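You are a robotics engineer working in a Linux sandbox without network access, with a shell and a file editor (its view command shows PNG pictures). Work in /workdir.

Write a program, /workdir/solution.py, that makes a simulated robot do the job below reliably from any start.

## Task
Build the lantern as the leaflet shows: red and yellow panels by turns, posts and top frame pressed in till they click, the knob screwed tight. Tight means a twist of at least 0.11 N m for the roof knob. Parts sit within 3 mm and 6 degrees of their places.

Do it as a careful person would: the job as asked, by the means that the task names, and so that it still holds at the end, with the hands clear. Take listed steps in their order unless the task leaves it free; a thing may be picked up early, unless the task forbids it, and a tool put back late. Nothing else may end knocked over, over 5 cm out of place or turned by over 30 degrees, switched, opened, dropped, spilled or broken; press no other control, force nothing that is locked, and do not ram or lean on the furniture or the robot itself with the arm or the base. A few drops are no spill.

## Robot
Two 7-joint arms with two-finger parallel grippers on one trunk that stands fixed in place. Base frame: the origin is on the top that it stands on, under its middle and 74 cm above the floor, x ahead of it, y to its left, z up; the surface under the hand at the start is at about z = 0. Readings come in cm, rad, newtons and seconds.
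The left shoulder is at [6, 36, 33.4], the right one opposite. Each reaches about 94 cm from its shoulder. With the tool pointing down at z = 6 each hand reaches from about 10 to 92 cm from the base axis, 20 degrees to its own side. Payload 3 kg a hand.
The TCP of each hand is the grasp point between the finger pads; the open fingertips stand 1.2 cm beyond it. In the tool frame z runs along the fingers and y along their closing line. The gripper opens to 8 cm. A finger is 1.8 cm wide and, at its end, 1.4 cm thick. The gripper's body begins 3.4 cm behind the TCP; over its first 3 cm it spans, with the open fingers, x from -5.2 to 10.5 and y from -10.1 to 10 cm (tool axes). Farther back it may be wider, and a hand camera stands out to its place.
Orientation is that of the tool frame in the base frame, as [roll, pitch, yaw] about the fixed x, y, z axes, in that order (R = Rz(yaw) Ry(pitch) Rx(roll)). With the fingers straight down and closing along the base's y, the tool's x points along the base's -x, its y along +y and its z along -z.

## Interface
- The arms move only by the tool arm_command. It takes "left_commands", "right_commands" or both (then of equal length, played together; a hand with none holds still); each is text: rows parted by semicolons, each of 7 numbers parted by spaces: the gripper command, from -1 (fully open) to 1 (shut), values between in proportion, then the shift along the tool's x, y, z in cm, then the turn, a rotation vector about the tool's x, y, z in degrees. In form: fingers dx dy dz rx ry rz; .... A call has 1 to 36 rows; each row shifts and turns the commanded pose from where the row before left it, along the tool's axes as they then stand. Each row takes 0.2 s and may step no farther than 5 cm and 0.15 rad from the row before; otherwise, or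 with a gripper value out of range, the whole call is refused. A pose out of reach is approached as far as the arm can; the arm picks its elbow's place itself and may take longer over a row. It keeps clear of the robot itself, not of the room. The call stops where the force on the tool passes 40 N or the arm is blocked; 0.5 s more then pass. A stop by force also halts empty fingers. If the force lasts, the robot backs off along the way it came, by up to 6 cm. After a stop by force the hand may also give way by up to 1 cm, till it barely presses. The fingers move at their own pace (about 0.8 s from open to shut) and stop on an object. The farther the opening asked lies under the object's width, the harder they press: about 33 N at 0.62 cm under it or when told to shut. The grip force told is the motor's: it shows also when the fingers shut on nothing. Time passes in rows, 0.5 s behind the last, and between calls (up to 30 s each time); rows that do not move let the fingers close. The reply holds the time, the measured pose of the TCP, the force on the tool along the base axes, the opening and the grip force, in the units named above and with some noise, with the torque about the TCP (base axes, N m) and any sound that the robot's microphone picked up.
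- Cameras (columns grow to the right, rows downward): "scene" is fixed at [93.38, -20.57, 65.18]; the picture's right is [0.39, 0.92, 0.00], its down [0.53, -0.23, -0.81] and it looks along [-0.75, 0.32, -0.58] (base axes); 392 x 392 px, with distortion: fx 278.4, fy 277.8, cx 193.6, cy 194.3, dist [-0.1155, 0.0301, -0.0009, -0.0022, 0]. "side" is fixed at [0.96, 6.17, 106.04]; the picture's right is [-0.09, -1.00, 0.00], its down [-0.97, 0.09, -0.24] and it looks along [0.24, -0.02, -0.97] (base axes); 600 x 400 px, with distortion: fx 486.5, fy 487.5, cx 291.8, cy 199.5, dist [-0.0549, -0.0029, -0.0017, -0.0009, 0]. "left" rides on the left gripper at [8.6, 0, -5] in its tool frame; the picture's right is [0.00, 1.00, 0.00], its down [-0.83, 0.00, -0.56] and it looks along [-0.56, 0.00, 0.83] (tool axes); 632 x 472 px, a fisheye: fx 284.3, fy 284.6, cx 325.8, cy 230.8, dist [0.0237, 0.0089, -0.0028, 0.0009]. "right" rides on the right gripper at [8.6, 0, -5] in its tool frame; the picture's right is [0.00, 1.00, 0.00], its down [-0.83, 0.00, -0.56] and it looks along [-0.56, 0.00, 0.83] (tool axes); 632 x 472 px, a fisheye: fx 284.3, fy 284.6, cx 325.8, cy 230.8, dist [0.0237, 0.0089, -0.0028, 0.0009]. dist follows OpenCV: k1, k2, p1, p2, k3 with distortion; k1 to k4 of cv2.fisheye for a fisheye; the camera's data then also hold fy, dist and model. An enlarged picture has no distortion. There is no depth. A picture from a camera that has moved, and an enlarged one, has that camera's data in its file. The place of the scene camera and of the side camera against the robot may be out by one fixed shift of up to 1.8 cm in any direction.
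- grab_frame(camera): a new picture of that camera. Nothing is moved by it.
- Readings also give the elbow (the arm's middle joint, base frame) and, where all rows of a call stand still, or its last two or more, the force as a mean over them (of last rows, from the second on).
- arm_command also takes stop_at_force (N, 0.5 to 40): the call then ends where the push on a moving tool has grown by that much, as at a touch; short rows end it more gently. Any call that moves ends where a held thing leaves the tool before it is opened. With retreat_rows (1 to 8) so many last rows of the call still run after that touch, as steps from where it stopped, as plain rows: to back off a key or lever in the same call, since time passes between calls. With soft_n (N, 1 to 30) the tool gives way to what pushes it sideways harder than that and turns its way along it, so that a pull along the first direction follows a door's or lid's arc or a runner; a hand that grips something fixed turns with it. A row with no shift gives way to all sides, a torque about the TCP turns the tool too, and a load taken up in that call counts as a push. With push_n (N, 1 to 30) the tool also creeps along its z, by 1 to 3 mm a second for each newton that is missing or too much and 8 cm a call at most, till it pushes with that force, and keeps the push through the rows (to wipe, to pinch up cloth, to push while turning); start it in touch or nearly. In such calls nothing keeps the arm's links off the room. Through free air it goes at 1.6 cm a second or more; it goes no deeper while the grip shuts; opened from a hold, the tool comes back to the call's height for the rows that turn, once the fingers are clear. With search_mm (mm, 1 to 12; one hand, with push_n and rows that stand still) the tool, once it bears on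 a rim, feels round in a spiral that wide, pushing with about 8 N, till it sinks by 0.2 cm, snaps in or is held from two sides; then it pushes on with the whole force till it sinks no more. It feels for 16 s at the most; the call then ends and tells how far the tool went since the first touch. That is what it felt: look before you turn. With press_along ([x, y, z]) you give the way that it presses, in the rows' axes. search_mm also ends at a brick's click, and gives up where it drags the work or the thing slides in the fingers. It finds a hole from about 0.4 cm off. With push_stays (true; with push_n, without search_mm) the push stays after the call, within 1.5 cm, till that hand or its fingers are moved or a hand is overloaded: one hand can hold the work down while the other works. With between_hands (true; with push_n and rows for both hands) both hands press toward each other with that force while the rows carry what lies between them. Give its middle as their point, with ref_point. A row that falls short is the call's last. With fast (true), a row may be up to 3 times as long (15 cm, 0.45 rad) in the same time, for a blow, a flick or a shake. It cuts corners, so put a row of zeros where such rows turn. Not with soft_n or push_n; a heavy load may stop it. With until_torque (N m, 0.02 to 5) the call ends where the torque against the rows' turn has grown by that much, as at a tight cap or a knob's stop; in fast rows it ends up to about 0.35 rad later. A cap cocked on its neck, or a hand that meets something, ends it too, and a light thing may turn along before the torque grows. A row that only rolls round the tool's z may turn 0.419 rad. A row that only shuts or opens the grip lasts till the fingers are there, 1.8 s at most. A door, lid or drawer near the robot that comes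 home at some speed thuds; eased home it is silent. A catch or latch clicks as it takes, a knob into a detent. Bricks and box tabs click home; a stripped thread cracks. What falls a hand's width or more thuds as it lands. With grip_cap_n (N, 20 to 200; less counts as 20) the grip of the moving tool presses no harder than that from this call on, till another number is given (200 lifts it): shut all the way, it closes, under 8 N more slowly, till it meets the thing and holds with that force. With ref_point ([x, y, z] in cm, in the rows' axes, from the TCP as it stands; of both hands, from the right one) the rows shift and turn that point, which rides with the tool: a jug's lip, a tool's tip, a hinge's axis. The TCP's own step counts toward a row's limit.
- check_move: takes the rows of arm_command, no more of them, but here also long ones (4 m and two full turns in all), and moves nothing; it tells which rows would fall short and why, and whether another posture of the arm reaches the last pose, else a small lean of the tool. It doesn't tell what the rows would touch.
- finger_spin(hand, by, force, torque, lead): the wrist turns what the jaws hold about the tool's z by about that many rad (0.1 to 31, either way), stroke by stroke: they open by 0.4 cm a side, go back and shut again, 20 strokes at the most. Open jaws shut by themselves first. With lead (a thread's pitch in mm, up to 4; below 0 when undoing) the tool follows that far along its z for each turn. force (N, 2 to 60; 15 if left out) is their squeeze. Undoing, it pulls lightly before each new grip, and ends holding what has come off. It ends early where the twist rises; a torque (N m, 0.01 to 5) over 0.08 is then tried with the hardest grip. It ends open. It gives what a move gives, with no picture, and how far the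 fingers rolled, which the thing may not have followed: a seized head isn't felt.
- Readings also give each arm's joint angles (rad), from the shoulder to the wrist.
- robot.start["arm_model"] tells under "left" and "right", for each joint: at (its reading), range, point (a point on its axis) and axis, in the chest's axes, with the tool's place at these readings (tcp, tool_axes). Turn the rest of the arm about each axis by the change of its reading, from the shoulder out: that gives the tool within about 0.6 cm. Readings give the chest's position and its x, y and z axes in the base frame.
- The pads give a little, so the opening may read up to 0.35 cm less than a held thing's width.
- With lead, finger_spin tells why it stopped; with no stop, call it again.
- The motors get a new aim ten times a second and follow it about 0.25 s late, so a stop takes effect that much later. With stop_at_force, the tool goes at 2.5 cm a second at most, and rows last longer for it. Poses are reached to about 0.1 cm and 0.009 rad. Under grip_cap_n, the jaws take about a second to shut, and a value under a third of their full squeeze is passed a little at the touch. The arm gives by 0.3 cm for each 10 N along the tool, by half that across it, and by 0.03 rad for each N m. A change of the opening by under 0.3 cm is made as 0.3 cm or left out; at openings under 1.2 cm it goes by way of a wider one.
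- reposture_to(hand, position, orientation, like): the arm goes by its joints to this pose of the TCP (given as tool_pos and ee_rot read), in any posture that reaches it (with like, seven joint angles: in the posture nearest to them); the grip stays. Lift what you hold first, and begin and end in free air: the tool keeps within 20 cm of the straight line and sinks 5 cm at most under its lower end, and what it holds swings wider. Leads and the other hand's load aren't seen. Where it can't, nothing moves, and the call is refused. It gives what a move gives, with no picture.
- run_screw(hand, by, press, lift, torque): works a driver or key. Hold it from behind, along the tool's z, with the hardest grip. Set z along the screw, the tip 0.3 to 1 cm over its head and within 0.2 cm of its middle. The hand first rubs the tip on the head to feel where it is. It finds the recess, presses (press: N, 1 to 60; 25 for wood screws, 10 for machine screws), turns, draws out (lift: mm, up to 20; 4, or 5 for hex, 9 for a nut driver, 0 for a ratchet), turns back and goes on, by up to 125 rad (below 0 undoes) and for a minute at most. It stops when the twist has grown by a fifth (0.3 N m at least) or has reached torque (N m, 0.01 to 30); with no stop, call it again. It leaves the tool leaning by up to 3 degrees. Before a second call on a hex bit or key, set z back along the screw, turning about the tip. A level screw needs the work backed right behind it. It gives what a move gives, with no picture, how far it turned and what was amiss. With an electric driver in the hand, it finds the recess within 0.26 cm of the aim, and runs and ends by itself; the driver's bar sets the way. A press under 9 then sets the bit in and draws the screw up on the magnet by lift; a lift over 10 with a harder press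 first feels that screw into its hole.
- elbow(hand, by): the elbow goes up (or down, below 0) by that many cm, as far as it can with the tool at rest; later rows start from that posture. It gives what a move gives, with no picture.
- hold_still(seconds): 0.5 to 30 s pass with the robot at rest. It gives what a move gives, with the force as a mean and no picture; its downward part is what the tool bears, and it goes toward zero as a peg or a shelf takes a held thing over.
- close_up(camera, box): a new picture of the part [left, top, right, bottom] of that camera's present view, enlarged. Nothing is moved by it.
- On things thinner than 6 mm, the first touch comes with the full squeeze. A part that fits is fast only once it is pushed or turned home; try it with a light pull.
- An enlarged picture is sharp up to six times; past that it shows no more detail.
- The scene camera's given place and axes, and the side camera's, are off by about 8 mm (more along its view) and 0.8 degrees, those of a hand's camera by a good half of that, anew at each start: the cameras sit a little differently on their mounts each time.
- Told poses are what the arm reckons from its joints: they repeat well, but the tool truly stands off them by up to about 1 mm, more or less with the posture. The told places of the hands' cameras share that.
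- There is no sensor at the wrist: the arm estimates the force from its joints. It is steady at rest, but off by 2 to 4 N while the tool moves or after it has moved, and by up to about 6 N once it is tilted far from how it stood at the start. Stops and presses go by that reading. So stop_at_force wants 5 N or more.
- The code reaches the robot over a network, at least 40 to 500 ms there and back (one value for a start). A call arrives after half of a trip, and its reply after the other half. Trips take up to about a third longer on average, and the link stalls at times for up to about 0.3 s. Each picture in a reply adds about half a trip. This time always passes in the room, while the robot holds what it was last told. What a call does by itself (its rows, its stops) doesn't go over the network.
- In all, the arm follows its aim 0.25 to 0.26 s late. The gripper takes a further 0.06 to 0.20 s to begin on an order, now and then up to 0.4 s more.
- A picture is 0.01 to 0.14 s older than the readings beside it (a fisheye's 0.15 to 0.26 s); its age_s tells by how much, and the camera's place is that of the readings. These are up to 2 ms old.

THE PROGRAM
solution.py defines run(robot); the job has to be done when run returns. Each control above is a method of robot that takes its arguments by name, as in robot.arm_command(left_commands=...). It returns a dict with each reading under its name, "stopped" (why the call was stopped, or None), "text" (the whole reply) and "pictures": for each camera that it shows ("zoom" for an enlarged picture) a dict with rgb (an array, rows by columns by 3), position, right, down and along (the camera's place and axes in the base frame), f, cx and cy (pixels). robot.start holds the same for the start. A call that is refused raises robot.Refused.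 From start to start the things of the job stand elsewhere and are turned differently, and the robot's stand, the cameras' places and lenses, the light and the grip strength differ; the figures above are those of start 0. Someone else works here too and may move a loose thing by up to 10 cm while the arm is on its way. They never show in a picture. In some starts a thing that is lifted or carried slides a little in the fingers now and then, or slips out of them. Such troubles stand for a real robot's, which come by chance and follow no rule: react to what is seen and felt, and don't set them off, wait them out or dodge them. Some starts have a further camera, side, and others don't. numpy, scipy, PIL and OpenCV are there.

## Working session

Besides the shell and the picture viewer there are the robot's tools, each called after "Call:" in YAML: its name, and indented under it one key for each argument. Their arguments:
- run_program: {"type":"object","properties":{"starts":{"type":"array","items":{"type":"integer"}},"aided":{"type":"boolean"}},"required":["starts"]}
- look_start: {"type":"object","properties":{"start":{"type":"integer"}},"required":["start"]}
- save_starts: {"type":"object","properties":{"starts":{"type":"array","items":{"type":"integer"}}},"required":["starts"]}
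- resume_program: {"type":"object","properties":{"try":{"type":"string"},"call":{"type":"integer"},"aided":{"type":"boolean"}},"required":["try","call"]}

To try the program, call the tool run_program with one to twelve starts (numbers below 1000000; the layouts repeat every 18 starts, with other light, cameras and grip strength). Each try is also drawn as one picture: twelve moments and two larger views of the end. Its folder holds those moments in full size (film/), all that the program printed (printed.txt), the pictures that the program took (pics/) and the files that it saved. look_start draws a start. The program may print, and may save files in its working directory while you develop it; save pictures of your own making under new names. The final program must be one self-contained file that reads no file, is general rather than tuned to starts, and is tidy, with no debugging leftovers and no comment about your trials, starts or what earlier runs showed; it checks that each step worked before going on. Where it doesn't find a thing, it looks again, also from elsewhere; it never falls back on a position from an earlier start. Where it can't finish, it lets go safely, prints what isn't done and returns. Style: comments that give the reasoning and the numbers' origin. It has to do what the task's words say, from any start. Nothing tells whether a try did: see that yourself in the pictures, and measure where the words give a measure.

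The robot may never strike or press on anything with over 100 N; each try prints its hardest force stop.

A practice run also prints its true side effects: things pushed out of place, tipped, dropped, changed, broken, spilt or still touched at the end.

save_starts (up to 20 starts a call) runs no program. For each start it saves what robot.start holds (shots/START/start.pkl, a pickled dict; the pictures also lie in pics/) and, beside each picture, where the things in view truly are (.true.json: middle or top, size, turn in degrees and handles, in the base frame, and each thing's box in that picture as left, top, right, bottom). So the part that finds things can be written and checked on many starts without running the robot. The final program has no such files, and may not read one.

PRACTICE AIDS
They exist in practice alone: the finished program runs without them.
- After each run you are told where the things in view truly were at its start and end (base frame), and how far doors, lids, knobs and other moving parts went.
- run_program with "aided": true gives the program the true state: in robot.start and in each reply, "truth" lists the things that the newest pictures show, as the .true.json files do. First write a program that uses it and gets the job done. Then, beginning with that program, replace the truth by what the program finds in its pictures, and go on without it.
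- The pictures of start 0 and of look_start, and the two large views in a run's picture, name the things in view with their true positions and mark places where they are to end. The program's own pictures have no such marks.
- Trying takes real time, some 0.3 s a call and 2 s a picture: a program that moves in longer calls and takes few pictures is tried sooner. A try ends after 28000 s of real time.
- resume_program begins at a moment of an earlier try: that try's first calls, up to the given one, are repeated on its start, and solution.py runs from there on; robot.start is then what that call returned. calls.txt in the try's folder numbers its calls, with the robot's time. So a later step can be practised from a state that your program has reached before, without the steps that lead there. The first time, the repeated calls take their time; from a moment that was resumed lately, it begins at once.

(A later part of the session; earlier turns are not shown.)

```bash
cd /workdir; sed -n 1,420p src/7_job.py
```

```text
# ------------------------------------------------------------------------------------------------
# Looking
# ------------------------------------------------------------------------------------------------

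CONFIRMED = 0.45    # share of edges; true fits reach 0.65 to 0.95
CERTAIN = 0.78      # no false fit reaches this share

# How far a part may be off in the fingers (tool axes; cm, rad) if it has stayed put, and if it has slid.
STAYED = np.r_[0.12, 0.06, 0.1, np.radians([0.4, 1.2, 1.5])]
SLID = np.r_[0.5, 0.06, 0.7, np.radians([0.4, 6, 4])]

# Tool poses (x, y, z, yaw) from which the left camera overlooks the table; the right one's are
# their mirror images. The first three are always taken; the others serve a wider search.
OUTLOOKS = [(38, 34, 36, -15), (38, 29, 36, -90), (34, 24, 36, -175),
            (52, 44, 32, -170), (29, 54, 34, -10), (32, 10, 30, -180), (52, 14, 36, -150)]


class Eyes:
    """Finds and measures things with the hand cameras, and keeps the table up to date."""

    def __init__(self, arms, table, planner):
        self.arms, self.table, self.planner = arms, table, planner

    def robot_parts(self, arm):
        """What of the robot may stand in this arm's pictures, besides its own fingers."""
        return np.vstack([PEDESTALS, MAST] + [other.spheres for other in self.arms if other is not arm])

    def glance(self, arm, load=NO_BALLS):
        view = arm.glance(np.vstack([self.robot_parts(arm), load]))
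        if arm.table is not None:
            view.colours = colour_maps(view, arm.table)
        return view

    def zoom(self, arm, spheres, margin=0.5):
        corners = spheres[:, None, :3] + (spheres[:, None, 3:] + margin) * np.vstack([np.eye(3), -np.eye(3)])
        view = arm.zoom(corners.reshape(-1, 3), self.robot_parts(arm))
        view.colours = colour_maps(view, arm.table)
        return view

    def measure(self, kind, pose, views, sigma, without, load=NO_BALLS, frame=None):
        """Fits a pose, leaving out the edges that the load and all things but one hide."""
        spheres = np.vstack([self.table.spheres(without), load])
        spheres = spheres[length(spheres[:, :3] - pose[:3, 3]) < 35] * [1, 1, 1, 0.85]
        found, fit = fit_pose(kind, pose, views, sigma, spheres, frame)
        overlay(kind, pose, found, fit, views, sigma, spheres, "" if frame is None else "framed")  #DEV
        return found, fit

    def outlook(self, arm, x, y, z, yaw):
        self.planner.go(arm, shift(x, y * arm.side, z) @ downward(yaw * arm.side))
        arm.rest()
        return self.glance(arm)

    def survey(self):
        """Finds everything, and calibrates the cameras on the way."""
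        for arm in self.arms:
            arm.follow([raised(arm.pose, max(0, 37 - arm.pose[2, 3]))])
        views = {}
        for arm in self.arms:
            views[arm] = [self.outlook(arm, *place) for place in OUTLOOKS[:3]]
            arm.table = table_chroma(views[arm])
            for view in views[arm]:
                view.colours = colour_maps(view, arm.table)
        every = [view for arm in self.arms for view in views[arm]]
        self.find_large_things(every)
        for arm in reversed(self.arms):
            self.calibrate(arm)
            for view in views[arm]:
                view.remount(arm.mount)
        base = self.table.lantern.pose
        self.find_large_things(every)
        self.table.lantern.pose, self.table.lantern.known = base, True
        self.table.read_racks(every)
        for kind in (HOLDER, KNOB, CANDLE):
            pose, score = self.table.find(kind, every, rests=kind.rests[:2 if kind is KNOB else 1])
            note("found", kind.name, describe(pose), score)  #DEV
            self.table.things.append(Thing(kind, pose))

    def find_large_things(self, views):
        """The trays lie to either side and the leaflet at the back, all squarely to the robot."""
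        self.table.things, square, base = [], (-10, 0, 10), Lantern()
        for kind, area, yaws in ((TRAY, [(15, 55), (0, 55)], square), (TRAY, [(15, 55), (-55, 0)], square),
                                 (LEAFLET, [(50, 90), (-30, 30)], square), (ROOF, Table.AREA, None),
                                 (base, Table.AREA, None), (FRAME, Table.AREA, None)):
            pose, score = self.table.find(kind, views, area, kind.rests[:1], yaws)
            note("found", kind.name, describe(pose), score)  #DEV
            if score < SEEN / 2:
                raise Setback(f"the {kind.name} wasn't found")
            self.table.things.append(Thing(kind, pose, known=kind in (TRAY, LEAFLET)))
        self.table.lantern = self.table.of(base)[0]

    def calibrate(self, arm):
        """Finds how the camera truly sits on the hand, from the base seen from four sides.

        The base's height is known. A mount error moves the base's apparent place round with the
        hand's yaw, and the far picture tells an error of angle from one of place."""
        base, views, apparent = self.table.lantern, [], []
        for yaw, height, aside in ((-180, 20, (2, 0)), (-90, 14, (0, 0)), (-90, 34, (0, 22)), (0, 17, (-3, 0))):
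            x, y = base.pose[:2, 3]
            self.planner.go(arm, shift(x + aside[0], y + aside[1] * arm.side, height) @ downward(yaw * arm.side))
            arm.rest()
            view = self.zoom(arm, base.spheres, 1.5)
            pose, _ = self.table.search(BASE, [view], base).refine(base.pose[None], spread(0.8, 0.5, 0, 3))
            pose, fit = self.measure(BASE, pose, [view], spread(0.4, 0.8, 0.5, 2), base)
            if fit.share < CONFIRMED:
                raise Setback("the base isn't where it was seen")
            views.append(view)
            apparent.append(pose)

        def placing(values, view):
            return (inverse(view.told @ nudged(np.eye(4), values[:6]))
                    @ nudged(base.pose, [*values[6:8], 0, 0, 0, values[8]]))

        def misses(values):
            holes = circle(6, 2.25, 6)
            return np.concatenate([values / doubt] + [
                (view.pixels(apply(placing(values, view), holes)) - view.project(apply(pose, holes))).ravel()
                for view, pose in zip(views, apparent)])

        doubt = np.r_[spread(0.6, 0.6, 0.5, 0.5), 2, 2, 0.1]
        rough = least_squares(misses, np.zeros(9)).x
        fit = fit_edges(BASE, views, lambda step, view: placing(rough + step, view),
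                        np.r_[spread(0.1, 0.1, 0.25, 0.25), 0.1, 0.1, 0.01])
        values = rough + fit.step
        note("mount", arm.name, values, fit.share, fit.doubt)  #DEV
        if fit.share < 0.65:
            raise Setback("the base moved while the camera was calibrated")
        arm.mount = values[:6]
        base.pose = nudged(base.pose, [*values[6:8], 0, 0, 0, values[8]])

    def inspect(self, thing):
        """Measures a thing from two sides, or more if need be, and notes whether it is there.
        Returns the whole pictures."""
        wholes, zooms = [], []
        for _ in range(4):
            arm = self.planner.go_and_see(thing, wholes)
            arm.rest()
            if self.table.racked(thing) and not wholes and self.sight_loose(arm, thing):
                break
            wholes.append(self.glance(arm))
            if self.table.seek(thing, wholes, around(thing.middle)):
                search = CloseSearch(thing, wholes, self.table)
                candidates = search.candidates()
                thing.found_at(candidates[0][0])
                zooms.append(self.zoom(arm, thing.spheres, 2.0))
                enough = CERTAIN if len(zooms) == 2 else 0.65
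                if len(zooms) > 1 and self.identify(thing, zooms, search, candidates) > enough:
                    break
            elif len(wholes) > 1:       # from one side alone, it may be hidden or edge-on
                break
        return wholes

    def identify(self, thing, zooms, search, candidates):
        """Finds how the thing lies. Colours leave some of that open, so the likely poses are tried
        on the edges in turn. Returns the share of them that the pictures confirm."""
        kind, fits = thing.kind, []

        def merit(entry):
            # A part seldom comes to stand on its head.
            pose, fit = entry
            return fit.count * fit.share * (1 if pose[2, 2] > -0.5 else 0.85)

        for start, sigma in candidates:
            middle = shift(*Thing(kind, start).middle)
            fits += [self.measure(kind, start @ twin, zooms, sigma, thing, frame=middle)
                     for twin in (STANDING, *kind.twins)]
            pose, fit = max(fits, key=merit)
            if fit.share > CERTAIN:
                break
        thing.found_at(pose)
        thing.known = fit.share > CONFIRMED and search.scores(pose[None])[0] > SEEN
        note("identify", kind.name, describe(pose), fit.share, search.scores(pose[None])[0], "#%d" % _N[0])  #DEV
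        return fit.share

    def locate(self, thing):
        """Looks where the thing should be, then over the whole table from more and more places.
        Returns whether it was found."""
        places = [(arm, place) for place in OUTLOOKS for arm in self.arms]
        places.sort(key=lambda entry: entry[0].side * thing.middle[1] < 0)
        if thing.perch is not None and self.sight_perched(thing):
            return True
        views = self.inspect(thing)
        while places and not thing.known:
            views += [self.outlook(arm, *place) for arm, place in places[:3]]
            del places[:3]
            if self.table.seek(thing, views, Table.AREA):
                views += self.inspect(thing)
        return thing.known

    def sight_perched(self, thing):
        """Whether a part that fell over its seat has stayed there, in it or askew on it."""
        kind, seated, fallen, wholes, zooms = thing.kind, thing.perch, thing.pose, [], []
        thing.pose = seated
        for _ in range(2):
            arm = self.planner.go_and_see(thing, wholes)
            arm.rest()
            wholes.append(self.glance(arm))
            zooms.append(self.zoom(arm, thing.spheres, 2.0 if kind.small else 5.0))
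        search = self.table.search(kind, wholes, thing, self.table.lantern)
        starts = [seated, raised(seated, kind.fitting.depth)]
        starts += [search.refine(starts[1][None], spread(2, 1, 10, 15), 10)[0] for _ in range(3)]
        pose, fit = max((self.measure(Upper(kind, kind.fitting.depth * kind.small), start, zooms, spread(0.3, 0.3, 3, 3), thing)
                         for start in starts), key=lambda entry: entry[1].share * entry[1].count)
        note("perched", kind.name, describe(pose), fit.share, fit.count)  #DEV
        thing.known, thing.perch = fit.share > 0.65 and fit.count > 30, None
        thing.pose = pose if thing.known else fallen
        return thing.known

    def sight_loose(self, arm, thing):
        """Takes the thing's pose as this arm's own camera has it; returns whether it is there."""
        kind = thing.kind
        view = self.zoom(arm, thing.spheres, 1.0)
        if self.table.racked(thing):
            # It can lean a little in its stand, a panel only sideways.
            sigma = np.r_[0.35, 0.35, 0.05, np.radians([1.5, 0.3 if kind.period else 1.5, 1.5])]
            pose, fit = self.measure(Upper(kind, 1.7), thing.pose, [view], sigma, thing)
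        else:
            pose, fit = self.measure(kind, thing.pose, [view], spread(0.25, 0.05, 0.5, 2), thing)
        thing.known = fit.share > CONFIRMED
        if thing.known:
            thing.pose = pose
        return thing.known

    def sight_hold(self, arm, thing, hold, doubtful):
        """The held part's pose in the tool frame. The jaws centre it, but it may have slid along
        them. From the hand's own camera a slide can look like a tilt, so when in doubt the other
        hand's camera looks too."""
        kind, tool = thing.kind, arm.pose
        held = Thing(kind, tool @ hold)
        views = [self.zoom(arm, held.spheres)]
        pose, fit = self.measure(kind, held.pose, views, STAYED, thing, frame=tool)
        if fit.share < CERTAIN or doubtful:
            views = [self.zoom(arm, held.spheres, 2.0)] + self.sight_from_beside(arm, held)
            fits = [self.measure(kind, held.pose, views, STAYED, thing, frame=tool)]
            fits += [self.measure(kind, raised(held.pose, -drop), views, SLID, thing, frame=tool) for drop in (0, 1.5)]
            slid = max(fits[1:], key=lambda entry: entry[1].share)
            pose, _ = slid if slid[1].share > max(fits[0][1].share + 0.05, CONFIRMED) else fits[0]
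        return inverse(tool) @ pose

    def sight_from_beside(self, holder, thing):
        """The other hand's picture of a held thing, in a list; that is empty if it can't get one."""
        try:
            arm = self.planner.go_and_see(thing, holder=holder)
            arm.rest()
            views = [self.zoom(arm, thing.spheres, 2.5)]
        except Setback:
            views = []
        self.planner.use(holder)
        return views

    def sight_lantern(self, arm, held, load):
        """Measures the lantern afresh, since it stands loose and each push may shift it."""
        lantern = self.table.lantern
        spheres = lantern.spheres
        view = self.zoom(arm, spheres[spheres[:, 2] > lantern.kind.shown[0][1][2, 3]])
        sigma = spread(0.2, 0.08, 0.2, 1.5) if lantern.known else spread(0.5, 0.08, 0.2, 8)
        pose, fit = self.measure(lantern.kind, lantern.pose, [view], sigma, held, load)
        lantern.known = fit.share > CONFIRMED and fit.count > 25
        if not lantern.known:
            pose, score = self.table.find(lantern.kind, [self.glance(arm, load)], around(lantern.middle),
                                          without=[lantern, held])
            note("lantern?", describe(pose), score)  #DEV
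            if score < SEEN:
                return
        lantern.found_at(pose)

    def sight_slot(self, arm, held, stand, load):
        """A slot leaves 0.05 cm to each side, less than an arm is off from one posture to another.
        So it is measured from where the arm is now, unless its neighbours hide it."""
        view = self.zoom(arm, moved_balls(stand, SLOT.spheres))
        pose, fit = self.measure(SLOT, stand, [view], spread(0.15, 0.02, 0.1, 0.7), held, load)
        return pose if fit.share > 0.65 and fit.count > 15 else stand

    def sight_seated(self, arm, thing):
        """The pose of a part that has been let go in its seat, or None if it isn't there."""
        kind, sunk = thing.kind, thing.kind.fitting.depth * (thing.pose[2, 3] < BASE.top)
        sigma = np.r_[0.1, 0.05, 0.1, np.radians([3, 0.3, 0.5])] if kind.period else spread(0.12, 0.25, 1, 1)
        pose, fit = self.measure(Upper(kind, sunk), thing.pose, [self.zoom(arm, thing.spheres)], sigma, thing)
        return pose if fit.share > CONFIRMED and length(pose[:3, 3] - thing.pose[:3, 3]) < 0.6 else None


# ------------------------------------------------------------------------------------------------
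# Handling
# ------------------------------------------------------------------------------------------------

# The knob sinks 0.64 cm on a thread of 1 mm pitch. It is twisted to twice the 0.11 N m asked for,
# as the wrist's torque is known only to about 0.1 N m.
THREAD_DEPTH, THREAD_TURN, TWIST = 0.64, 2150, 0.22
STROKE = 238        # degrees; as far as the wrist rolls between its end stops


class Builder:
    def __init__(self, robot):
        self.link, self.table = Link(robot), Table()
        self.arms = [Arm(self.link, "left"), Arm(self.link, "right")]
        self.planner = Planner(self.arms, self.table)
        self.eyes = Eyes(self.arms, self.table, self.planner)
        self.held = None        # the way of the part that is in a hand

    def pick(self, thing, way):
        """Takes the thing up. Its pose stays that of the place it came from."""
        arm, kind = way.arm, thing.kind
        arm.fingers = -1.0
        before = thing.pose
        self.planner.go(arm, self.planner.lookout(thing, way))
        arm.rest()
        if not self.eyes.sight_loose(arm, thing):
            raise Setback(f"the {kind.name} isn't where it was")
        tool = thing.pose @ inverse(before) @ way.tool
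        if self.table.racked(thing):
            self.table.remember_stand(thing)
        if not any(arm.reaches([backed(tool, LOOK_DISTANCE), tool, *out])
                   for out in self.planner.ways_out(arm, tool, CRUISE, (thing, way))):
            raise Setback(f"in this posture the arm couldn't lift the {kind.name} out")
        arm.fingers = 1 - way.opening / 4
        arm.follow([backed(tool, LOOK_DISTANCE), backed(tool, 4.5)], stop_at_force=12)
        arm.settle(backed(tool, 4.5), 0.08)
        arm.follow([tool], stop_at_force=12)
        if length(arm.pose[:3, 3] - tool[:3, 3]) > 0.35:
            raise Setback(f"the hand met something on its way to the {kind.name}")
        arm.settle(tool, 0.08)
        if isinstance(kind, Panel) and abs(thing.pose[2, 1]) > 0.9:
            arm.follow([raised(tool, -0.5)], stop_at_force=6)       # lying flat, it needs all the hold there is
        off = (inverse(arm.pose) @ tool)[:3, 3] * [1, 0, 1]
        arm.set_width(0)
        note("gripped", kind.name, arm.width, off)  #DEV
        if not max(0.12, way.width - 0.45) < arm.width < way.width + 0.5:
            arm.set_width(way.opening)
            thing.fell_at(thing.middle)
            raise Setback(f"the {kind.name} wasn't caught")
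        thing.pose = tool @ way.hold
        self.held = way._replace(hold=shift(*off) @ way.hold)

    def check_hold(self, thing):
        """Raises a setback if the part has slipped out. It is then sought under the hand."""
        way, kind = self.held, thing.kind
        if way.arm.width < 0.5 * way.width:
            self.held, way.arm.fingers = None, -1.0
            thing.fell_at(Thing(kind, way.arm.pose @ way.hold).middle)
            if way.seat is not None and length((thing.middle - way.goal[:3, 3])[:2]) < (4 if kind.small else 9):
                thing.perch = way.goal
            raise Setback(f"the {kind.name} slipped out")

    def carry(self, thing, goal):
        arm = self.held.arm
        try:
            step = step_between(arm.pose, goal)
            short = [raised(arm.pose, step[2]), goal]
            if length(step[:2]) < 5 and length(step[3:]) < 0.15 and arm.reaches(short):
                arm.follow(short)
            else:
                self.planner.travel(arm, goal, (thing, self.held))
            arm.rest()
        finally:
            self.check_hold(thing)

    def aim(self, thing, doubtful=False):
        """Hovers by the goal, and measures both the part in the fingers and the lantern."""
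        arm, kind, lantern = self.held.arm, thing.kind, self.table.lantern
        for attempt in range(3):
            way = self.held
            hover = raised(way.goal, kind.fitting.hover) @ inverse(way.hold)
            if way.seat is not None and kind in (FRAME, ROOF):
                # These hide the lantern under them, so it is sighted past their side.
                hover = self.planner.aside(arm, raised(hover, 2), (15 + 2 * attempt) * hover[:3, 1], thing)
            elif way.seat is not None:
                # A panel's dark foot shows against the table, but not against the slot and the posts.
                outward = 4 * (way.width < 0.5) * unit((way.goal - lantern.pose)[:3, 3] * [1, 1, 0])
                hover = self.planner.overlooking(arm, shift(*outward) @ hover, RED.fitting.hover - kind.fitting.hover)
            self.carry(thing, hover)
            self.held = way = way._replace(hold=self.eyes.sight_hold(arm, thing, way.hold, doubtful))
            self.check_hold(thing)
            load = moved_balls(arm.pose @ way.hold, kind.spheres)
            if way.seat is None:
                if isinstance(kind, Panel) and self.table.is_stand(kind, way.goal):
                    self.held = way._replace(goal=self.eyes.sight_slot(arm, thing, way.goal, load))
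                return
            self.eyes.sight_lantern(arm, thing, load)
            self.held = way._replace(goal=lantern.pose @ way.seat)
            if lantern.known:
                return
        raise Setback("the lantern can't be made out")

    def lower(self, thing, offsets):
        """Lowers the part by feel and presses it home; returns whether it got there. Each time
        that it meets the rim instead, it is lifted and tried at the next offset."""
        way, fitting, clicks = self.held, thing.kind.fitting, self.link.clicks
        arm, aimed = way.arm, way.goal @ inverse(way.hold)
        depth = fitting.depth if way.seat is not None else 1.6 * self.table.is_stand(thing.kind, way.goal)

        def above():
            self.check_hold(thing)
            return arm.pose[2, 3] - aimed[2, 3]

        def home():
            if way.seat is None:
                return above() < 0.6
            return self.link.clicks > clicks if fitting.clicks else abs(above()) < min(0.3, 0.6 * fitting.depth)

        if length(arm.pose[:2, 3] - aimed[:2, 3]) > 1.5:
            arm.follow([raised(aimed, above())])
        if fitting.hover > depth + 3:
            arm.settle(raised(aimed, fitting.hover - 0.5), 0.05)
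        for offset in offsets:
            tool = shift(*way.goal[:3, :3] @ offset) @ aimed
            if not arm.follow([raised(tool, depth + 0.4)], stop_at_force=8):
                arm.settle(raised(tool, depth + 0.4))
                arm.follow([raised(tool, -0.8)], stop_at_force=8)
            note(" touch", above(), offset[:2], step_between(tool, arm.pose)[:2], arm.reading("contact_force"))  #DEV
            if not home() and -0.3 < above() < depth - 0.12:
                # It has found the chamfer, so a firm push can only bring it home.
                arm.follow([raised(arm.pose, -above() - 1.5)], stop_at_force=fitting.force)
                arm.rest()
                note(" pressed", above(), step_between(tool, arm.pose)[:2], arm.reading("contact_force"), self.link.clicks)  #DEV
            if home() or not 0.1 < above() < depth + 0.6:
                break
            arm.follow([raised(arm.pose, depth + 1.0 - above())])
        return home()

    def put(self, thing, seats):
```

```bash
cd /workdir; sed -n 420,680p src/7_job.py
```

```text
    def put(self, thing, seats):
        """Brings the held part to its goal and lets go. The offsets that it tries are steps of about
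        the play that the parts have; a panel has the least of it across its faces."""
        arm, kind = self.held.arm, thing.kind
        for misses, along in enumerate((0, 0, 0.15, -0.15)):
            self.aim(thing, doubtful=misses % 2 == 1)
            if not self.planner.still_fits(thing, self.held):
                self.held = self.planner.choose_again(thing, self.held, seats) or self.held
                self.aim(thing)
            if isinstance(kind, Panel):
                offsets = lattice([along], [0, 0.13, -0.13, 0.26, -0.26], [0])
            else:
                offsets = [np.zeros(3), *circle(0.13 + 0.05 * misses, 0, 4, 45 * misses)]
            # A first miss on the lantern, which is measured afresh, more likely comes from a slide.
            if self.lower(thing, offsets if misses or self.held.seat is None else offsets[:1]):
                break
        else:
            raise Setback(f"the {kind.name} doesn't go in")
        way, tool = self.held, arm.pose
        if kind is KNOB and way.seat is not None:
            way = self.screw(way)
        thing.pose = way.goal
        self.let_go(way)
        if way.seat is None:
            thing.known = self.table.racked(thing)
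            thing.set_down += 1
        else:
            if not kind.fitting.clicks and kind is not KNOB:
                self.verify(thing, way, tool)
            self.table.things.remove(thing)
            self.table.lantern.kind = Lantern((*self.table.lantern.kind.parts, (kind, way.seat)))

    def let_go(self, way):
        arm, self.held = way.arm, None
        if way.width < 0.5:
            # A panel tips over against its slot's wall from 1.6 degrees on. Jaws that open by only
            # 0.16 cm a side keep it under that till it has come to rest.
            arm.set_width(0.62)
            self.link.call("hold_still", seconds=1)
            arm.follow([raised(arm.pose, height) for height in np.arange(0.5, 3.1, 0.5)])
        else:
            arm.set_width(min(OPEN, way.width + 2 * FINGER_ROOM))
            arm.follow([raised(arm.pose, 3)], stop_at_force=12)
        arm.fingers = -1.0 if way.width > 2 else arm.fingers
        arm.follow([raised(arm.pose, LOOK_DISTANCE - 3)])

    def verify(self, thing, way, tool):
        """Looks whether a part that doesn't click sits in its place. A panel that leans is taken
        again with the tool pose it went in with, which sets it upright."""
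        arm, panel, missed = way.arm, way.width < 0.5, 0
        for _ in range(5):
            arm.fingers, look = -1.0, raised(tool, LOOK_DISTANCE)
            if panel or missed:
                arm.follow([self.planner.aside(arm, look, (5 + 2 * missed) * look[:3, 1], thing)])
            arm.rest()
            pose = self.eyes.sight_seated(arm, thing)
            if pose is None:
                missed += 1
                if missed == 3:
                    # It was felt to go home, so it counts as out only if it shows somewhere else.
                    thing.known = False
                    if self.eyes.locate(thing) and length(thing.middle - Thing(thing.kind, way.goal).middle) > 1.5:
                        raise Setback(f"the {thing.kind.name} hasn't stayed in its place")
                    return
            elif panel and angle_between(pose[:3, 2], UP) > 2:
                note("  LEANS")  #DEV
                arm.fingers = 1 - 2.4 / 4       # its top may be 0.7 cm aside
                arm.follow([look])
                arm.settle(raised(tool, 4))
                if not arm.follow([tool], stop_at_force=8):
                    arm.set_width(0)
                self.let_go(way)
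            else:
                return

    def screw(self, way):
        """Turns the knob down its thread, stroke by stroke; returns the way with its new seat.

        The hand pushes down as it turns, or the whole lantern would turn along from 0.15 N m on.
        The torque reading is noisy and now and then ends a stroke for nothing, so the knob counts
        as home only when two more strokes meet the same twist at once, or five if that is early."""
        arm, turned, firm = way.arm, 0.0, 0
        axis, height = shift(*(arm.pose @ way.hold)[:2, 3]), arm.pose[2, 3]

        def stroke(degrees, **options):
            room, local = arm.roll_room(), inverse(axis) @ arm.pose
            stopped = arm.follow([axis @ turn("z", -angle) @ local for angle in np.arange(0, min(room, degrees), 7)],
                                 push_n=10, **options)
            note(" stroke", room, room - arm.roll_room(), turned, stopped and stopped[:18], describe(arm.pose), arm.reading("wrist_torque"), arm.reading("contact_force"), arm.width, [(o["centre"], o["yaw"]) for o in arm.link.readings.get("truth", []) if "base" in o["name"]])  #DEV
            return room - arm.roll_room(), stopped

        def regrip():
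            # Once the push is off, the hand sinks, so it is brought back to the knob's height.
            arm.set_width(way.width + 0.8)
            arm.roll(arm.roll_room() - STROKE)
            sunk = THREAD_DEPTH * min(1.0, turned / THREAD_TURN)
            tool = axis @ shift(0, 0, height - sunk) @ downward(heading(-arm.pose[:3, 0]))
            arm.follow([raised(tool, 1.0), tool])
            arm.settle(tool, 0.06)
            arm.set_width(0)
            note(" regrip", describe(arm.pose), arm.width)  #DEV
            if abs(arm.width - way.width) > 0.3:
                raise Unfinished("the knob isn't between the fingers")

        for _ in range(30):
            gained, stopped = stroke(STROKE, until_torque=TWIST)
            turned += gained
            firm = firm + 1 if stopped and gained < 22 else int(bool(stopped))
            if firm >= (3 if turned > 0.88 * THREAD_TURN else 6):
                break
            regrip()
        else:
            raise Unfinished("the knob doesn't get tight")
        # A last pull, which needs no sensing: squeezing with 20 N, the jaws slip at about 0.29 N m.
        stroke(25, grip_cap_n=20)
        seat = raised(way.seat, -THREAD_DEPTH)
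        return way._replace(seat=seat, goal=self.table.lantern.pose @ seat)

    def put_back(self, thing):
        """Frees the hand by the way that is surest to be open: back to where the part came from."""
        self.held = self.held._replace(goal=thing.pose, seat=None)
        try:
            self.put(thing, [])
        except Setback:
            if self.held:
                thing.pose = self.set_down()

    def set_down(self):
        """Lets go of the held part where it first touches, straight below; returns its pose there."""
        way = self.held
        way.arm.follow([raised(way.arm.pose, -way.arm.pose[2, 3])], stop_at_force=6)
        pose = way.arm.pose @ way.hold
        self.let_go(way)
        return pose

    def move(self, thing, seats):
        """Moves the thing into one of the seats, or else to a place that allows a better grip.
        Returns False if there is no way to take it."""
        way = None
        try:
            for stray in (self.table.lantern, thing):
                if not stray.known and not self.eyes.locate(stray):
                    raise Unfinished(f"the {stray.kind.name} can't be found")
            way = self.planner.choose(thing, seats)
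            if way is None:
                thing.known = False
                return False
            self.pick(thing, way)
            self.put(thing, seats)
        except Setback as setback:
            print(f"Trying again: {setback}.")
            note("SETBACK", setback)  #DEV
            if self.held:
                self.put_back(thing)
            if way:
                thing.failed.append((way.arm, way.tool))
            thing.known = False
        return True

    def drag(self, thing):
        """Draws a fallen part toward the open, with the shut fingertips on it. Returns False if
        there is no way to do that."""
        plan = thing.pose[2, 2] < 0.97 and self.planner.choose_drag(thing)
        if not plan:
            return False
        arm, tool, step = plan
        arm.fingers = -1.0
        self.planner.go(arm, backed(tool, LOOK_DISTANCE))
        arm.set_width(0)
        if not arm.follow([raised(tool, 2)], stop_at_force=6):
            arm.follow([raised(tool, -1.5)], stop_at_force=5)
        note(" drag touch", describe(arm.pose), step_between(tool, arm.pose)[:3], arm.reading("contact_force"))  #DEV
        start = arm.pose
        arm.follow([shift(*step) @ start], push_n=5, press_along=[float(v) for v in -start[2, :3]], stop_at_force=12)
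        note(" dragged", describe(arm.pose), step_between(start, arm.pose)[:3], arm.reading("contact_force"))  #DEV
        thing.pose = shift(*(arm.pose - start)[:2, 3] / 2) @ thing.pose       # it may not have followed all the way
        arm.follow([raised(arm.pose, 2), backed(raised(arm.pose, 2), LOOK_DISTANCE - 2)])
        arm.fingers, thing.known = -1.0, False
        return True

    def make_room(self, thing):
        """For a part that no grip can move: drags it out or, every third time, clears away what is in its way."""
        occupant = self.planner.at_rack_end(thing)
        if occupant and self.move(occupant, []):
            return
        if thing.stuck % 3 and self.drag(thing):
            return
        for _ in range(2):      # what is in its way may be hemmed in too
            thing = self.planner.in_the_way(thing)
            note("in the way", thing and thing.kind.name, thing and describe(thing.pose))  #DEV
            if thing is None or self.move(thing, []) or self.drag(thing):
                return

    def next_part(self, kind):
        """A fallen part comes first. If no grip can move it, it waits for the others, which may be
        what hems it in, unless it lies by the lantern. Taking the farthest of those in a rack
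        first frees its far places for those that need a new grip."""
        def urgency(thing):
            waits = thing.stuck == 1 and length((thing.middle - self.table.lantern.middle)[:2]) > 13
            return not waits, not self.table.racked(thing) or thing.set_down > 0, thing.pose[0, 3]

        return max(self.table.of(kind), key=urgency)

    def install(self, kind, seats):
        """Puts one more part of this kind into one of the seats."""
        free = [seat for seat in seats if not self.table.lantern.kind.has(kind, seat)]
        for _ in range(20):
            thing = self.next_part(kind)
            note("=====", kind.name, describe(thing.pose), self.link.readings["clock"], "call", self.link.count); checkpoint(self)  #DEV
            if not self.move(thing, free):
                thing.stuck += 1
                try:
                    if self.next_part(kind) is thing:
                        self.make_room(thing)
                except Setback as setback:
                    print(f"Trying again: {setback}.")
            if thing not in self.table.things:
                return
        raise Unfinished(f"the {kind.name} couldn't be put in")

    def survey(self):
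        for _ in range(4):
            try:
                return self.eyes.survey()
            except Setback as setback:
                print(f"Looking again: {setback}.")
                note("SETBACK", setback)  #DEV
        raise Unfinished("the parts can't be made out")

    def missing(self):
        """The names of the parts that aren't in yet."""
        built = self.table.lantern.kind if self.table.lantern else Lantern()
        return [kind.name for kind, seats in STEPS for seat in seats if not built.has(kind, seat)]

    def finish(self):
        """Sets down whatever is still held, and takes both hands away."""
        if self.held:
            self.set_down()
        try:
            self.planner.use(None)
        except Setback as setback:
            print(f"The hands stay where they are: {setback}.")


def run(robot):
    builder = Builder(robot)
    try:
        builder.survey()
        for kind, seats in STEPS:
            for _ in seats:
                builder.install(kind, seats)
        print("The lantern is built.")
    except (Unfinished, robot.Refused) as reason:
        print(f"Stopped: {reason}. Not put in: {', '.join(builder.missing())}.")
    builder.finish()
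```

```bash
cd /workdir; cat src/3_kinds.py; cat src/0_dev.txt; cat dev/build.py
```

```text
# ------------------------------------------------------------------------------------------------
# The things on the table. All sizes were measured in enlarged pictures. Each thing's frame has its
# origin in the middle of its foot, z up, and x through a corner or along the width.
# ------------------------------------------------------------------------------------------------

def band(radius, low, high, eye, contrast):
    """The two borders of a painted band round a cylinder, on the side that faces the eye."""
    facing = circle(1, 0, 24) @ unit(eye * [1, 1, 0]) > 0.4
    return joined([chosen(ring(radius, height, contrast, 24)._replace(across=np.tile(way * UP, (24, 1))), facing)
                   for height, way in ((low, -1), (high, 1))])


def discs(radii, height, size):
    """Rings of spheres that fill a flat round body."""
    return np.vstack([balls(circle(r, height, max(1, int(4.5 * r / size))), size) for r in radii])


def column(radius, low, high):
    return balls(lattice([0], [0], np.linspace(low, high, 2 + int((high - low) / radius))), radius)


def rectangle(half_x, half_y, height, count):
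    run = np.linspace(-1, 1, count)
    return np.vstack([lattice(run * half_x, [-half_y, half_y], [height]),
                      lattice([-half_x, half_x], run * half_y, [height])])


def lying(axis_height, slope=0.0):
    """The rest pose of a round part on its side, its foot's middle at the given height."""
    return shift(0, 0, axis_height) @ turn("y", 90 + slope)


def upside_down(height):
    return shift(0, 0, height) @ turn("y", 180)


STANDING = np.eye(4)
ALL_ROUND = tuple(range(0, 360, 15))

# A place to take a part: a frame on it with y along the closing line, the part's width there, the
# turns of that frame about the part's axis that are as good, and how much the grip is disliked.
Grip = namedtuple("Grip", "frame width spins cost")

# How a part goes home: how far it sinks from the first touch, the height above its seat from which
# it is aimed, the push (N), and whether it clicks.
Fitting = namedtuple("Fitting", "depth hover force clicks")


def grips(heights, width, spins=ALL_ROUND, cost=0.0):
    """The first height is the best. Higher ones hold less deep, but keep the hand farther from what is below."""
    return [Grip(shift(0, 0, height), width, spins, cost + np.clip(2 * (height - heights[0]), 0, 3)
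                 + 0.3 * max(0, heights[0] - height)) for height in heights]


class Kind:
    """marks: (colour, +1 or -1, points) where a colour should or should not show.
    colours: all that it shows, so that no other thing is found in it.
    rests: the poses in which it can lie on a flat top. period: its symmetry about z (0: round).
    twins: turns that leave its colours where they are, so that only its edges tell them apart.
    spare_grips: further places to take it once it has fallen."""
    colours = ("red", "brown", "gold", "amber", "straw")
    rests, twins, spare_grips = (STANDING,), (), []
    period = 0
    signed = True       # whether its edges have a known bright side

    @property
    def middle(self):
        return self.spheres[:, :3].mean(0)

    @property
    def small(self):
        """Small parts may land in any of several ways."""
        return len(self.rests) > 1

    def centred(self, rest):
        """The rest pose with the part's middle over the origin."""
        return shift(*-apply(rest, self.middle[None])[0, :2]) @ rest

    def outline(self, eye):
        """The edges that show from the eye, all in the kind's own frame."""
        raise NotImplementedError

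    def facing(self, poses, eyes):
        """How well it shows from the eye: 1, or down to 0 for a flat thing that is seen edge-on."""
        return 1.0


class Tray(Kind):
    name, period = "tray", 180
    half, floor = (14.0, 14.25), 0.6
    marks = [("blue", 1, np.vstack([rectangle(13.5, 13.75, 0.9, 7), rectangle(11.5, 11.75, 0.6, 4)])),
             ("blue", -1, rectangle(14.7, 14.95, 0.9, 7))]
    spheres = balls(rectangle(13.8, 14.05, 1.15, 41), 0.4)


class Leaflet(Kind):
    """The board leans back at 57 degrees. Its frame lies under its top edge, x toward its back."""
    name, period = "leaflet", 360
    board = shift(-17.2) @ turn("y", -57)
    marks = [("pale", 1, apply(board, np.vstack([lattice([0.8, 30.7], np.linspace(-20, 20, 7), [0]),
                                                 lattice(np.linspace(3, 28, 5), [-20.3, 20.3], [0])]))),
             ("pale", -1, apply(board, np.vstack([lattice([-1.2], np.linspace(-20, 20, 9), [0]),
                                                  lattice([1, 4, 7], [-23, 23], [0])])))]
    spheres = balls(np.vstack([apply(board, lattice(np.linspace(1, 30.5, 15), np.linspace(-20, 20, 19), [-0.8])),
                               lattice(np.arange(-15, 2, 2.2), np.linspace(-20, 20, 19), [-1.0])]), 1.5)


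class Base(Kind):
    name, period, colours = "base", 60, ("brown", "amber")
    top = 2.4
    marks = [("brown", 1, np.vstack([circle(3.8, 2.4, 6), circle(7.2, 2.2, 6), circle(6.2, 2.2, 6, 30)])),
             ("brown", -1, np.vstack([circle(9.6, 0.6, 6), circle(8.4, 0.6, 6, 30)])),
             ("blue", -1, circle(3.2, 2.4, 6, 30))]
    spheres = discs([3.5, 5.4, 7.0], 1.2, 1.15)
    # The dark insides of the holes and slots begin below the 0.15 cm chamfers.
    openings = sixfold(moved_edges(shift(6), ring(0.41, 2.25, OFF_DARK, 12)),
                       *(moved_edges(turn("z", 30), line([5.196 + 0.18 * side, -1.9, 2.25],
                                                         [5.196 + 0.18 * side, 1.9, 2.25],
                                                         [side, 0, 0], OFF_DARK, 7)) for side in (-1, 1)))

    def outline(self, eye):
        return joined([self.openings, silhouette([(8.5, 0), (8.5, 1.1), (7.85, 1.11), (7.85, 2.3)], eye, OFF_WARM,
                                                 hexagon=True)])


class Holder(Kind):
    name, rests, twins = "candle holder", (STANDING, lying(2.25)), (upside_down(2.8),)
    marks = [("gold", 1, np.vstack([circle(1.9, 2.5, 8), circle(1.9, 0.3, 8)])),
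             ("gold", -1, np.vstack([circle(3.4, 1.4, 10)]))]
    spheres = np.vstack([discs([1.55], z, 0.7) for z in (0.7, 1.4, 2.1)])
    # The fingertips have to stay above the base, so the low grips serve only to move or turn it.
    grips = grips([2.6, 1.4, 0.4], 4.5) + grips([3.0], 4.5, cost=2.2)
    fitting = Fitting(1.2, 3.5, 10, False)

    def outline(self, eye):
        outside = silhouette([(2.15, 0), (2.25, 0.1), (2.25, 2.8)], eye, OFF_GOLD)
        return joined([outside, ring(1.89, 2.7, OFF_DARK, 30)]) if eye[2] > 4 else outside


class Candle(Kind):
    name, rests, signed = "candle", (STANDING, lying(1.8)), False
    # The body hardly differs from the table in colour, so the small flame has to give it away.
    marks = [("amber", 1, lattice([0], [0], [5.5, 5.9])),
             ("amber", -1, np.vstack([circle(1.4, 5.0, 8), circle(1.2, 1.0, 4)]))]
    spheres = np.vstack([discs([1.1], z, 0.7) for z in (0.7, 1.8, 3.0, 4.1)] + [column(0.45, 5.2, 6.6)])
    grips, spare_grips = grips([4.05, 4.6], 3.6), grips([2.5, 1.0], 3.6, cost=1.0)
    fitting = Fitting(2.5, 5.5, 12, False)

    def outline(self, eye):
        return silhouette([(1.7, 0), (1.8, 0.1), (1.8, 5.0)], eye, (-0.4, 0.2, 1.2))


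class Post(Kind):
    name, rests, twins = "post", (STANDING, lying(0.6)), (upside_down(12.4),)
    marks = [("red", 1, lattice([0], [0], np.linspace(2.6, 9.6, 8))),
             ("red", -1, np.vstack([circle(1.3, z, 4) for z in (3, 6, 9)])),
             ("red", -1, lattice([0], [0], [0.3, 11.9]))]
    spheres = np.vstack([column(0.6, 1.8, 10.6), column(0.4, 0.4, 1.0), column(0.3, 11.4, 11.8)])
    grips, spare_grips = grips([9.4, 10.0, 10.6], 1.2), grips([7.5, 5.0, 2.2], 1.2, cost=2.0)
    fitting = Fitting(1.2, 4.2, 22, True)   # it snaps at 13 to 15 N

    def outline(self, eye):
        whole = silhouette([(0.6, 1.2), (0.6, 11.2), (0.3, 11.21), (0.3, 11.85), (0.15, 12.1)], eye, OFF_RED)
        return joined([whole._replace(contrast=np.where(whole.points[:, 2:] > 11.205, OFF_GOLD, OFF_RED)),
                       band(0.62, 1.75, 2.1, eye, ONTO_RED), band(0.62, 10.25, 10.6, eye, ONTO_RED)])


class Panel(Kind):
    period = 180
    rests, twins = (STANDING, lying(0.15) @ turn("z", 90), lying(2.2)), (upside_down(12.1),)
    spheres = balls(lattice(np.linspace(-1.85, 1.85, 6), [0], np.linspace(0.35, 10.65, 15)), 0.35)
    # Only a grip on its faces fits between the posts. It is aimed from above their tops.
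    spare_grips = grips([6.5, 4.0, 1.5], 0.3, (0, 180), 2.0) + grips([8.3, 7.0, 5.5, 4.0, 2.5, 1.0], 4.4, (90, 270), 3.0)
    grips = grips([8.9, 9.6, 10.3], 0.3, (0, 180)) + grips([9.6, 10.3, 11.0], 4.4, (90, 270), 2.0)
    fitting = Fitting(1.2, 15.0, 12, False)

    def __init__(self, name, colour):
        self.name = name
        self.marks = [(colour, 1, lattice([-1.4, 1.4], [0], np.linspace(2.2, 9.9, 6))),
                      (colour, -1, np.vstack([lattice([-2.6, 2.6], [0], [3, 6, 9]),
                                              lattice([-1, 1], [0], [0.6, 11.5])]))]

    def facing(self, poses, eyes):
        sight = unit(eyes - poses[..., :3, 3] - 5.5 * poses[..., :3, 2])
        return np.clip((np.abs((sight * poses[..., :3, 1]).sum(-1)) - 0.1) / 0.25, 0, 1)

    def outline(self, eye):
        if abs(eye[1]) > 1.5:
            # The painted field in its dark rim shows the same whatever stands behind the panel.
            # The rim is wider at the foot, which tells the two ends apart.
            y, onto_rim = 0.15 * np.sign(eye[1]), (-0.8, -0.2, 0.0)
            return joined([line([x, y, 1.8], [x, y, 10.4], [x, 0, 0], onto_rim, 20) for x in (-1.94, 1.94)]
                          + [line([-1.6, y, 1.45], [1.6, y, 1.45], -UP, onto_rim, 10),
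                             line([-1.6, y, 10.72], [1.6, y, 10.72], UP, onto_rim, 10),
                             line([-1.8, y * np.sign(eye[2]), 0], [1.8, y * np.sign(eye[2]), 0], -UP, OFF_DARK_RIM, 14)])
        # Held by its faces, it shows its own hand's camera only the near side of its rim.
        x = 2.2 * np.sign(eye[0])
        return joined([line([x, y, 0.3], [x, y, 10.7], [0, y, 0], OFF_DARK_RIM, 18) for y in (-0.15, 0.15)]
                      + [line([x, -0.05, 0], [x, 0.05, 0], -UP, OFF_DARK_RIM, 10)])


class Slot(Kind):
    """An empty place in the panels' rack, in the frame of a panel that stands in it."""
    name = "slot"
    spheres = balls(lattice(range(-2, 3), [0], [1]), 0.7)

    def outline(self, eye):
        return joined([line([-2.1, y, 1.6], [2.1, y, 1.6], [0, y, 0], OFF_DARK, 10) for y in (-0.2, 0.2)]
                      + [line([x, -0.1, 1.6], [x, 0.1, 1.6], [x, 0, 0], OFF_DARK, 4) for x in (-2.3, 2.3)]
                      + [line([x, -0.4, 1.6], [x, 0.4, 1.6], [-x, 0, 0], OFF_DARK, 4) for x in (-2.6, 2.6)])


class Frame(Kind):
    name, period, colours = "top frame", 60, ("brown", "gold", "amber")
    marks = [("brown", 1, np.vstack([circle(6.9, 0.8, 6), circle(5.5, 0.8, 6, 30)])),
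             ("brown", -1, np.vstack([circle(8.6, 0.6, 6), circle(7.6, 0.6, 6, 30)])),
             ("brown", -1, circle(3.1, 0.7, 6, 30))]
    spheres = np.vstack([balls(sixfold(*(line([r, 0, 0.6], [r * 0.58, r * 0.72, 0.6], UP, UP, 6) for r in (5.7, 6.9)),
                                       line([1.6, 0, 0.6], [4.8, 0, 0.6], UP, UP, 4)).points, 0.6),
                         column(1.1, 1.1, 2.2), column(0.3, 3.4, 6.5)])
    grips, fitting = grips([3.7], 2.2), Fitting(1.0, 3.0, 35, True)
    holes = sixfold(moved_edges(shift(6), ring(0.35, 1.2, OFF_DARK, 12)))

    def outline(self, eye):
        return joined([self.holes, silhouette([(7.6, 0), (7.6, 1.2)], eye, OFF_WARM, hexagon=True),
                       silhouette([(0.3, 3.6), (0.3, 6.8)], eye, OFF_GOLD)])


class Roof(Kind):
    name = "roof"
    marks = [("red", 1, np.vstack([circle(7.4, 0.6, 10), circle(4.0, 1.5, 6)])),
             ("red", -1, circle(9.6, 0.3, 12))]
    spheres = np.vstack([discs([r], z, size) for r, z, size in
                         ((8.0, 0.3, 0.5), (7.0, 0.2, 0.6), (5.8, 0.3, 0.7), (4.4, 0.6, 0.9), (2.6, 1.0, 1.3),
                          (0.8, 2.6, 0.7), (0.8, 3.9, 0.7))])
    grips, fitting = grips([4.6], 3.0), Fitting(3.0, 7.5, 15, False)

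    def outline(self, eye):
        return joined([silhouette([(8.6, 0), (8.6, 0.35)], eye, OFF_WARM), ring(0.35, 4.6, OFF_DARK, 16),
                       silhouette([(1.5, 3.2), (1.5, 4.6)], eye, (0.3, -1.0, 0.6))])      # gold on red


class Knob(Kind):
    name, rests = "knob", (STANDING, lying(1.28))
    profile = [(0.86, 0), (1.28, 0.3), (1.28, 1.6), (0.5, 2.33), (0.75, 2.75), (0.63, 3.23), (0.02, 3.8)]
    marks = [("gold", 1, np.vstack([circle(0.9, 0.5, 4), circle(0.9, 1.4, 4, 45), lattice([0], [0], [2.4, 2.8, 3.2])])),
             ("gold", -1, np.vstack([circle(2.1, 1.0, 6), circle(1.4, 3.0, 6), lattice([0], [0], [-0.8, 4.4])]))]
    spheres = np.vstack([discs([0.68], z, 0.6) for z in (0.6, 1.3)] + [column(0.7, 2.4, 3.0)])
    # A lying knob can also be taken from foot to tip, where its sides can't be reached.
    grips = grips([1.45, 1.9], 2.55) + [Grip(shift(0, 0, 1.9) @ turn("y", -90) @ turn("z", yaw), 3.8, (0,), 3.0)
                                        for yaw in (-90, 90)]
    fitting = Fitting(0.36, 2.5, 6, False)

    def outline(self, eye):
        return silhouette(self.profile, eye, OFF_GOLD)


TRAY, LEAFLET, BASE, HOLDER, CANDLE, POST = Tray(), Leaflet(), Base(), Holder(), Candle(), Post()
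RED, YELLOW = Panel("red panel", "red"), Panel("yellow panel", "straw")
SLOT, FRAME, ROOF, KNOB = Slot(), Frame(), Roof(), Knob()

# The parts in the leaflet's order, with their seats on the base. The knob's is where its thread starts.
HOLES = [turn("z", 60 * k) @ shift(6, 0, 1.2) for k in range(6)]
SLOTS = [turn("z", 30 + 60 * k) @ shift(5.196, 0, 1.2) @ turn("z", 90) for k in range(6)]
STEPS = [(HOLDER, [shift(0, 0, 1.2)]), (CANDLE, [shift(0, 0, 1.5)]), (POST, HOLES), (RED, SLOTS[0::2]),
         (YELLOW, SLOTS[1::2]), (FRAME, [shift(0, 0, 12.4)]), (ROOF, [shift(0, 0, 13.6)]),
         (KNOB, [shift(0, 0, 18.84)])]


class Upper(Kind):
    """A part whose foot is hidden up to some height."""

    def __init__(self, kind, height):
        self.kind, self.height, self.name, self.signed = kind, height, kind.name, kind.signed

    def outline(self, eye):
        whole = self.kind.outline(eye)
        return chosen(whole, whole.points[:, 2] >= self.height)


class Lantern(Kind):
    """The lantern as far as it is built; its parts are (kind, seat) pairs, the base first."""
    name, period = "lantern", 60

    def __init__(self, parts=((BASE, STANDING),)):
        self.parts = parts
        self.spheres = np.vstack([moved_balls(seat, kind.spheres) for kind, seat in parts])
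        # Seen from above, the highest of the wide parts hides all under it.
        top, seat = [part for part in parts if part[0] in (BASE, FRAME, ROOF)][-1]
        self.marks = [(colour, sign, apply(seat, points)) for colour, sign, points in top.marks]
        self.shown = [(top, seat)]
        if top is BASE:
            # Against the red panels, only the posts' tops stand out.
            post = Upper(POST, 9.0) if parts[-1][0] in (RED, YELLOW) else POST
            self.shown += [(post, seat) for kind, seat in parts if kind is POST]

    def has(self, kind, seat):
        return any(other is kind and length(place[:3, 3] - seat[:3, 3]) < 1 for other, place in self.parts)

    def outline(self, eye):
        return joined([moved_edges(seat, kind.outline(apply(inverse(seat), eye[None])[0]))
                       for kind, seat in self.shown])

import pickle as _pickle, time as _time
_LOG = open("log.txt", "w"); _T0 = _time.time(); _N = [0]; _FITS = []
np.set_printoptions(precision=3, suppress=True, linewidth=200)
def note(*a):
    print("%4.0f" % (_time.time() - _T0), *[round(float(v), 3) if isinstance(v, (float, np.floating)) else v for v in a], file=_LOG, flush=True)
def describe(p):
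    t = angle_between(p[:3, 2], UP)
    if t > 80 and p[2, 2] < 0.1 and abs(np.linalg.det(p[:3, :3])) > 0:
        return "(%.2f %.2f %.2f t%.1f h%.0f y%.0f)" % (*p[:3, 3], 180 - t, heading(-p[:3, 2]), heading(np.cross(p[:3, 1], UP)))
    return "(%.2f %.2f %.2f T%.1f y%.1f)" % (*p[:3, 3], t, heading(p[:3, 0]))
def overlay(kind, prior, pose, fit, views, sigma, spheres, tag=""):
    _N[0] += 1
    note("  fit#%d" % _N[0], kind.name, tag, describe(pose), "step", fit.step[:3].round(2), np.degrees(fit.step[3:6]).round(1), "share %.2f n%d" % (fit.share, fit.count), "dbt", fit.doubt[:3].round(2))
    ims = []
    for v in views:
        im = v.picture["rgb"].copy()
        e = kind.outline(apply(inverse(pose), v.eye[None])[0]); P = apply(pose, e.points)
        for p, h in zip(v.project(P), hidden(v.eye, P, np.vstack([spheres, v.blockers]))):
            if abs(p).max() < 3000: cv2.circle(im, tuple(int(a) for a in p * 16), 14, (255, 0, 255) if h else (0, 255, 0), -1, cv2.LINE_AA, 4)
        ims.append(im)
    cv2.imwrite("fit%03d.jpg" % _N[0], np.hstack(ims)[..., ::-1], [cv2.IMWRITE_JPEG_QUALITY, 85])
    _FITS.append(dict(n=_N[0], kind=kind.name, tag=tag, prior=prior, pose=pose, sigma=sigma, spheres=spheres.astype(np.float32),
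                      parts=[(k.name, s) for k, s in getattr(kind, "parts", [])],
                      views=[dict(number=v.number, pose=v.pose, told=v.told, blockers=v.blockers.astype(np.float32), truth=v.truth, tool=v.tool, meta={k: x for k, x in v.picture.items() if k != "rgb"}) for v in views]))
    _pickle.dump(_FITS[-1], open("fit%03d.pkl" % _N[0], "wb"))
    t = views[-1].truth
    if t and tag == "" and kind.name == "lantern": note("      lean", [(o["name"][:4], o["tilt"]) for o in t if "panel" in o["name"] and length(np.array(o["centre"][:2]) - pose[:2, 3]) < 7], [(o["centre"], o["yaw"]) for o in t if "base" in o["name"]])
    if t and kind.name != "lantern":
        m = apply(pose, np.array([[0, 0, {"post": 6.05, "candle": 3.5, "candle holder": 1.4, "base": 1.2, "roof": 2.3, "knob": 1.9, "top frame": 3.4}.get(kind.name, 5.5)]]))[0]
        b = min(t, key=lambda o: length(np.array(o["centre"]) - m))
        note("      truth", b["name"], "err", (m - b["centre"]).round(2), "tilt", b["tilt"], "yaw", b["yaw"])
def checkpoint(b):
    t = b.table
    _pickle.dump(dict(things=[(x.kind.name, x.pose.tolist(), bool(x.known), x.set_down) for x in t.things], parts=[(k.name, p.tolist()) for k, p in t.lantern.kind.parts],
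                      stands={k.name: np.array(v).tolist() for k, v in t.stands.items()}, arms=[(a.mount.tolist(), a.table.tolist(), a.fingers, a in b.planner.busy) for a in b.arms],
                      readings={k: np.array(v).tolist() for k, v in b.link.readings.items() if k.startswith(("left_", "right_", "clock"))}, count=b.link.count), open("cp%04d.pkl" % b.link.count, "wb"))
import glob,sys,pickle,re
# build.py [final | resume RUN CALL | extra.py]
a=sys.argv[1:]; dev=a[:1]!=['final']
parts=[open(f).read() for f in sorted(glob.glob('/workdir/src/*.py'))]
if dev: parts.insert(1,open('/workdir/src/0_dev.txt').read())
s='\n'.join(p.strip('\n')+'\n\n' for p in parts).rstrip('\n')+'\n'
if not dev: s=''.join(l for l in s.splitlines(True) if '#DEV' not in l)
if a[:1]==['resume']:
    d=glob.glob('/workdir/runs/'+a[1]+'*')[0]; cp=pickle.load(open(f'{d}/cp{int(a[2]):04d}.pkl','rb'))
    pic=pickle.load(open('/workdir/shots/0/start.pkl','rb'))
    s+='''
_CP = %r
def _restore(robot):
    K = {k.name: k for k in (TRAY, LEAFLET, BASE, HOLDER, CANDLE, POST, RED, YELLOW, FRAME, ROOF, KNOB)}
    start = dict(_CP["readings"]); start.update(robot.start); start["pictures"] = {h: robot.grab_frame(camera=h)["pictures"][h] for h in ("left", "right")}
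    class R:
        def __getattr__(s, n): return start if n == "start" else getattr(robot, n)
    b = Builder(R()); t = b.table; b.link.count = _CP["count"] + 2; b.link.pictures = 2
    K["lantern"] = Lantern(tuple((K[n], np.array(p)) for n, p in _CP["parts"]))
    for n, p, known, sd in _CP["things"]:
        t.things.append(Thing(K[n], np.array(p), known)); t.things[-1].set_down = sd
    t.lantern = t.of(K["lantern"])[0]; t.stands = {K[n]: list(np.array(v)) for n, v in _CP["stands"].items()}; t.stands[YELLOW] = t.stands[RED]
    b.planner.busy = set()
    for arm, (m, c, f, busy) in zip(b.arms, _CP["arms"]):
        arm.mount, arm.table, arm.fingers = np.array(m), np.array(c), f
        if busy: b.planner.busy.add(arm)
    return b
def run(robot):
    b = _restore(robot); left = %d
    try:
        for kind, seats in STEPS:
            for _ in range(b.missing().count(kind.name)):
                if left: b.install(kind, seats); left -= 1
    except Unfinished as r: print("Stopped", r)
    b.finish()
'''%(cp,int(a[3]) if len(a)>3 and a[3].isdigit() else 99)
if a and a[-1].endswith('.py'): s+=open(a[-1]).read()
open('/workdir/solution.py','w').write(s); compile(s,'solution.py','exec'); print(len(s.splitlines()),'lines')
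```

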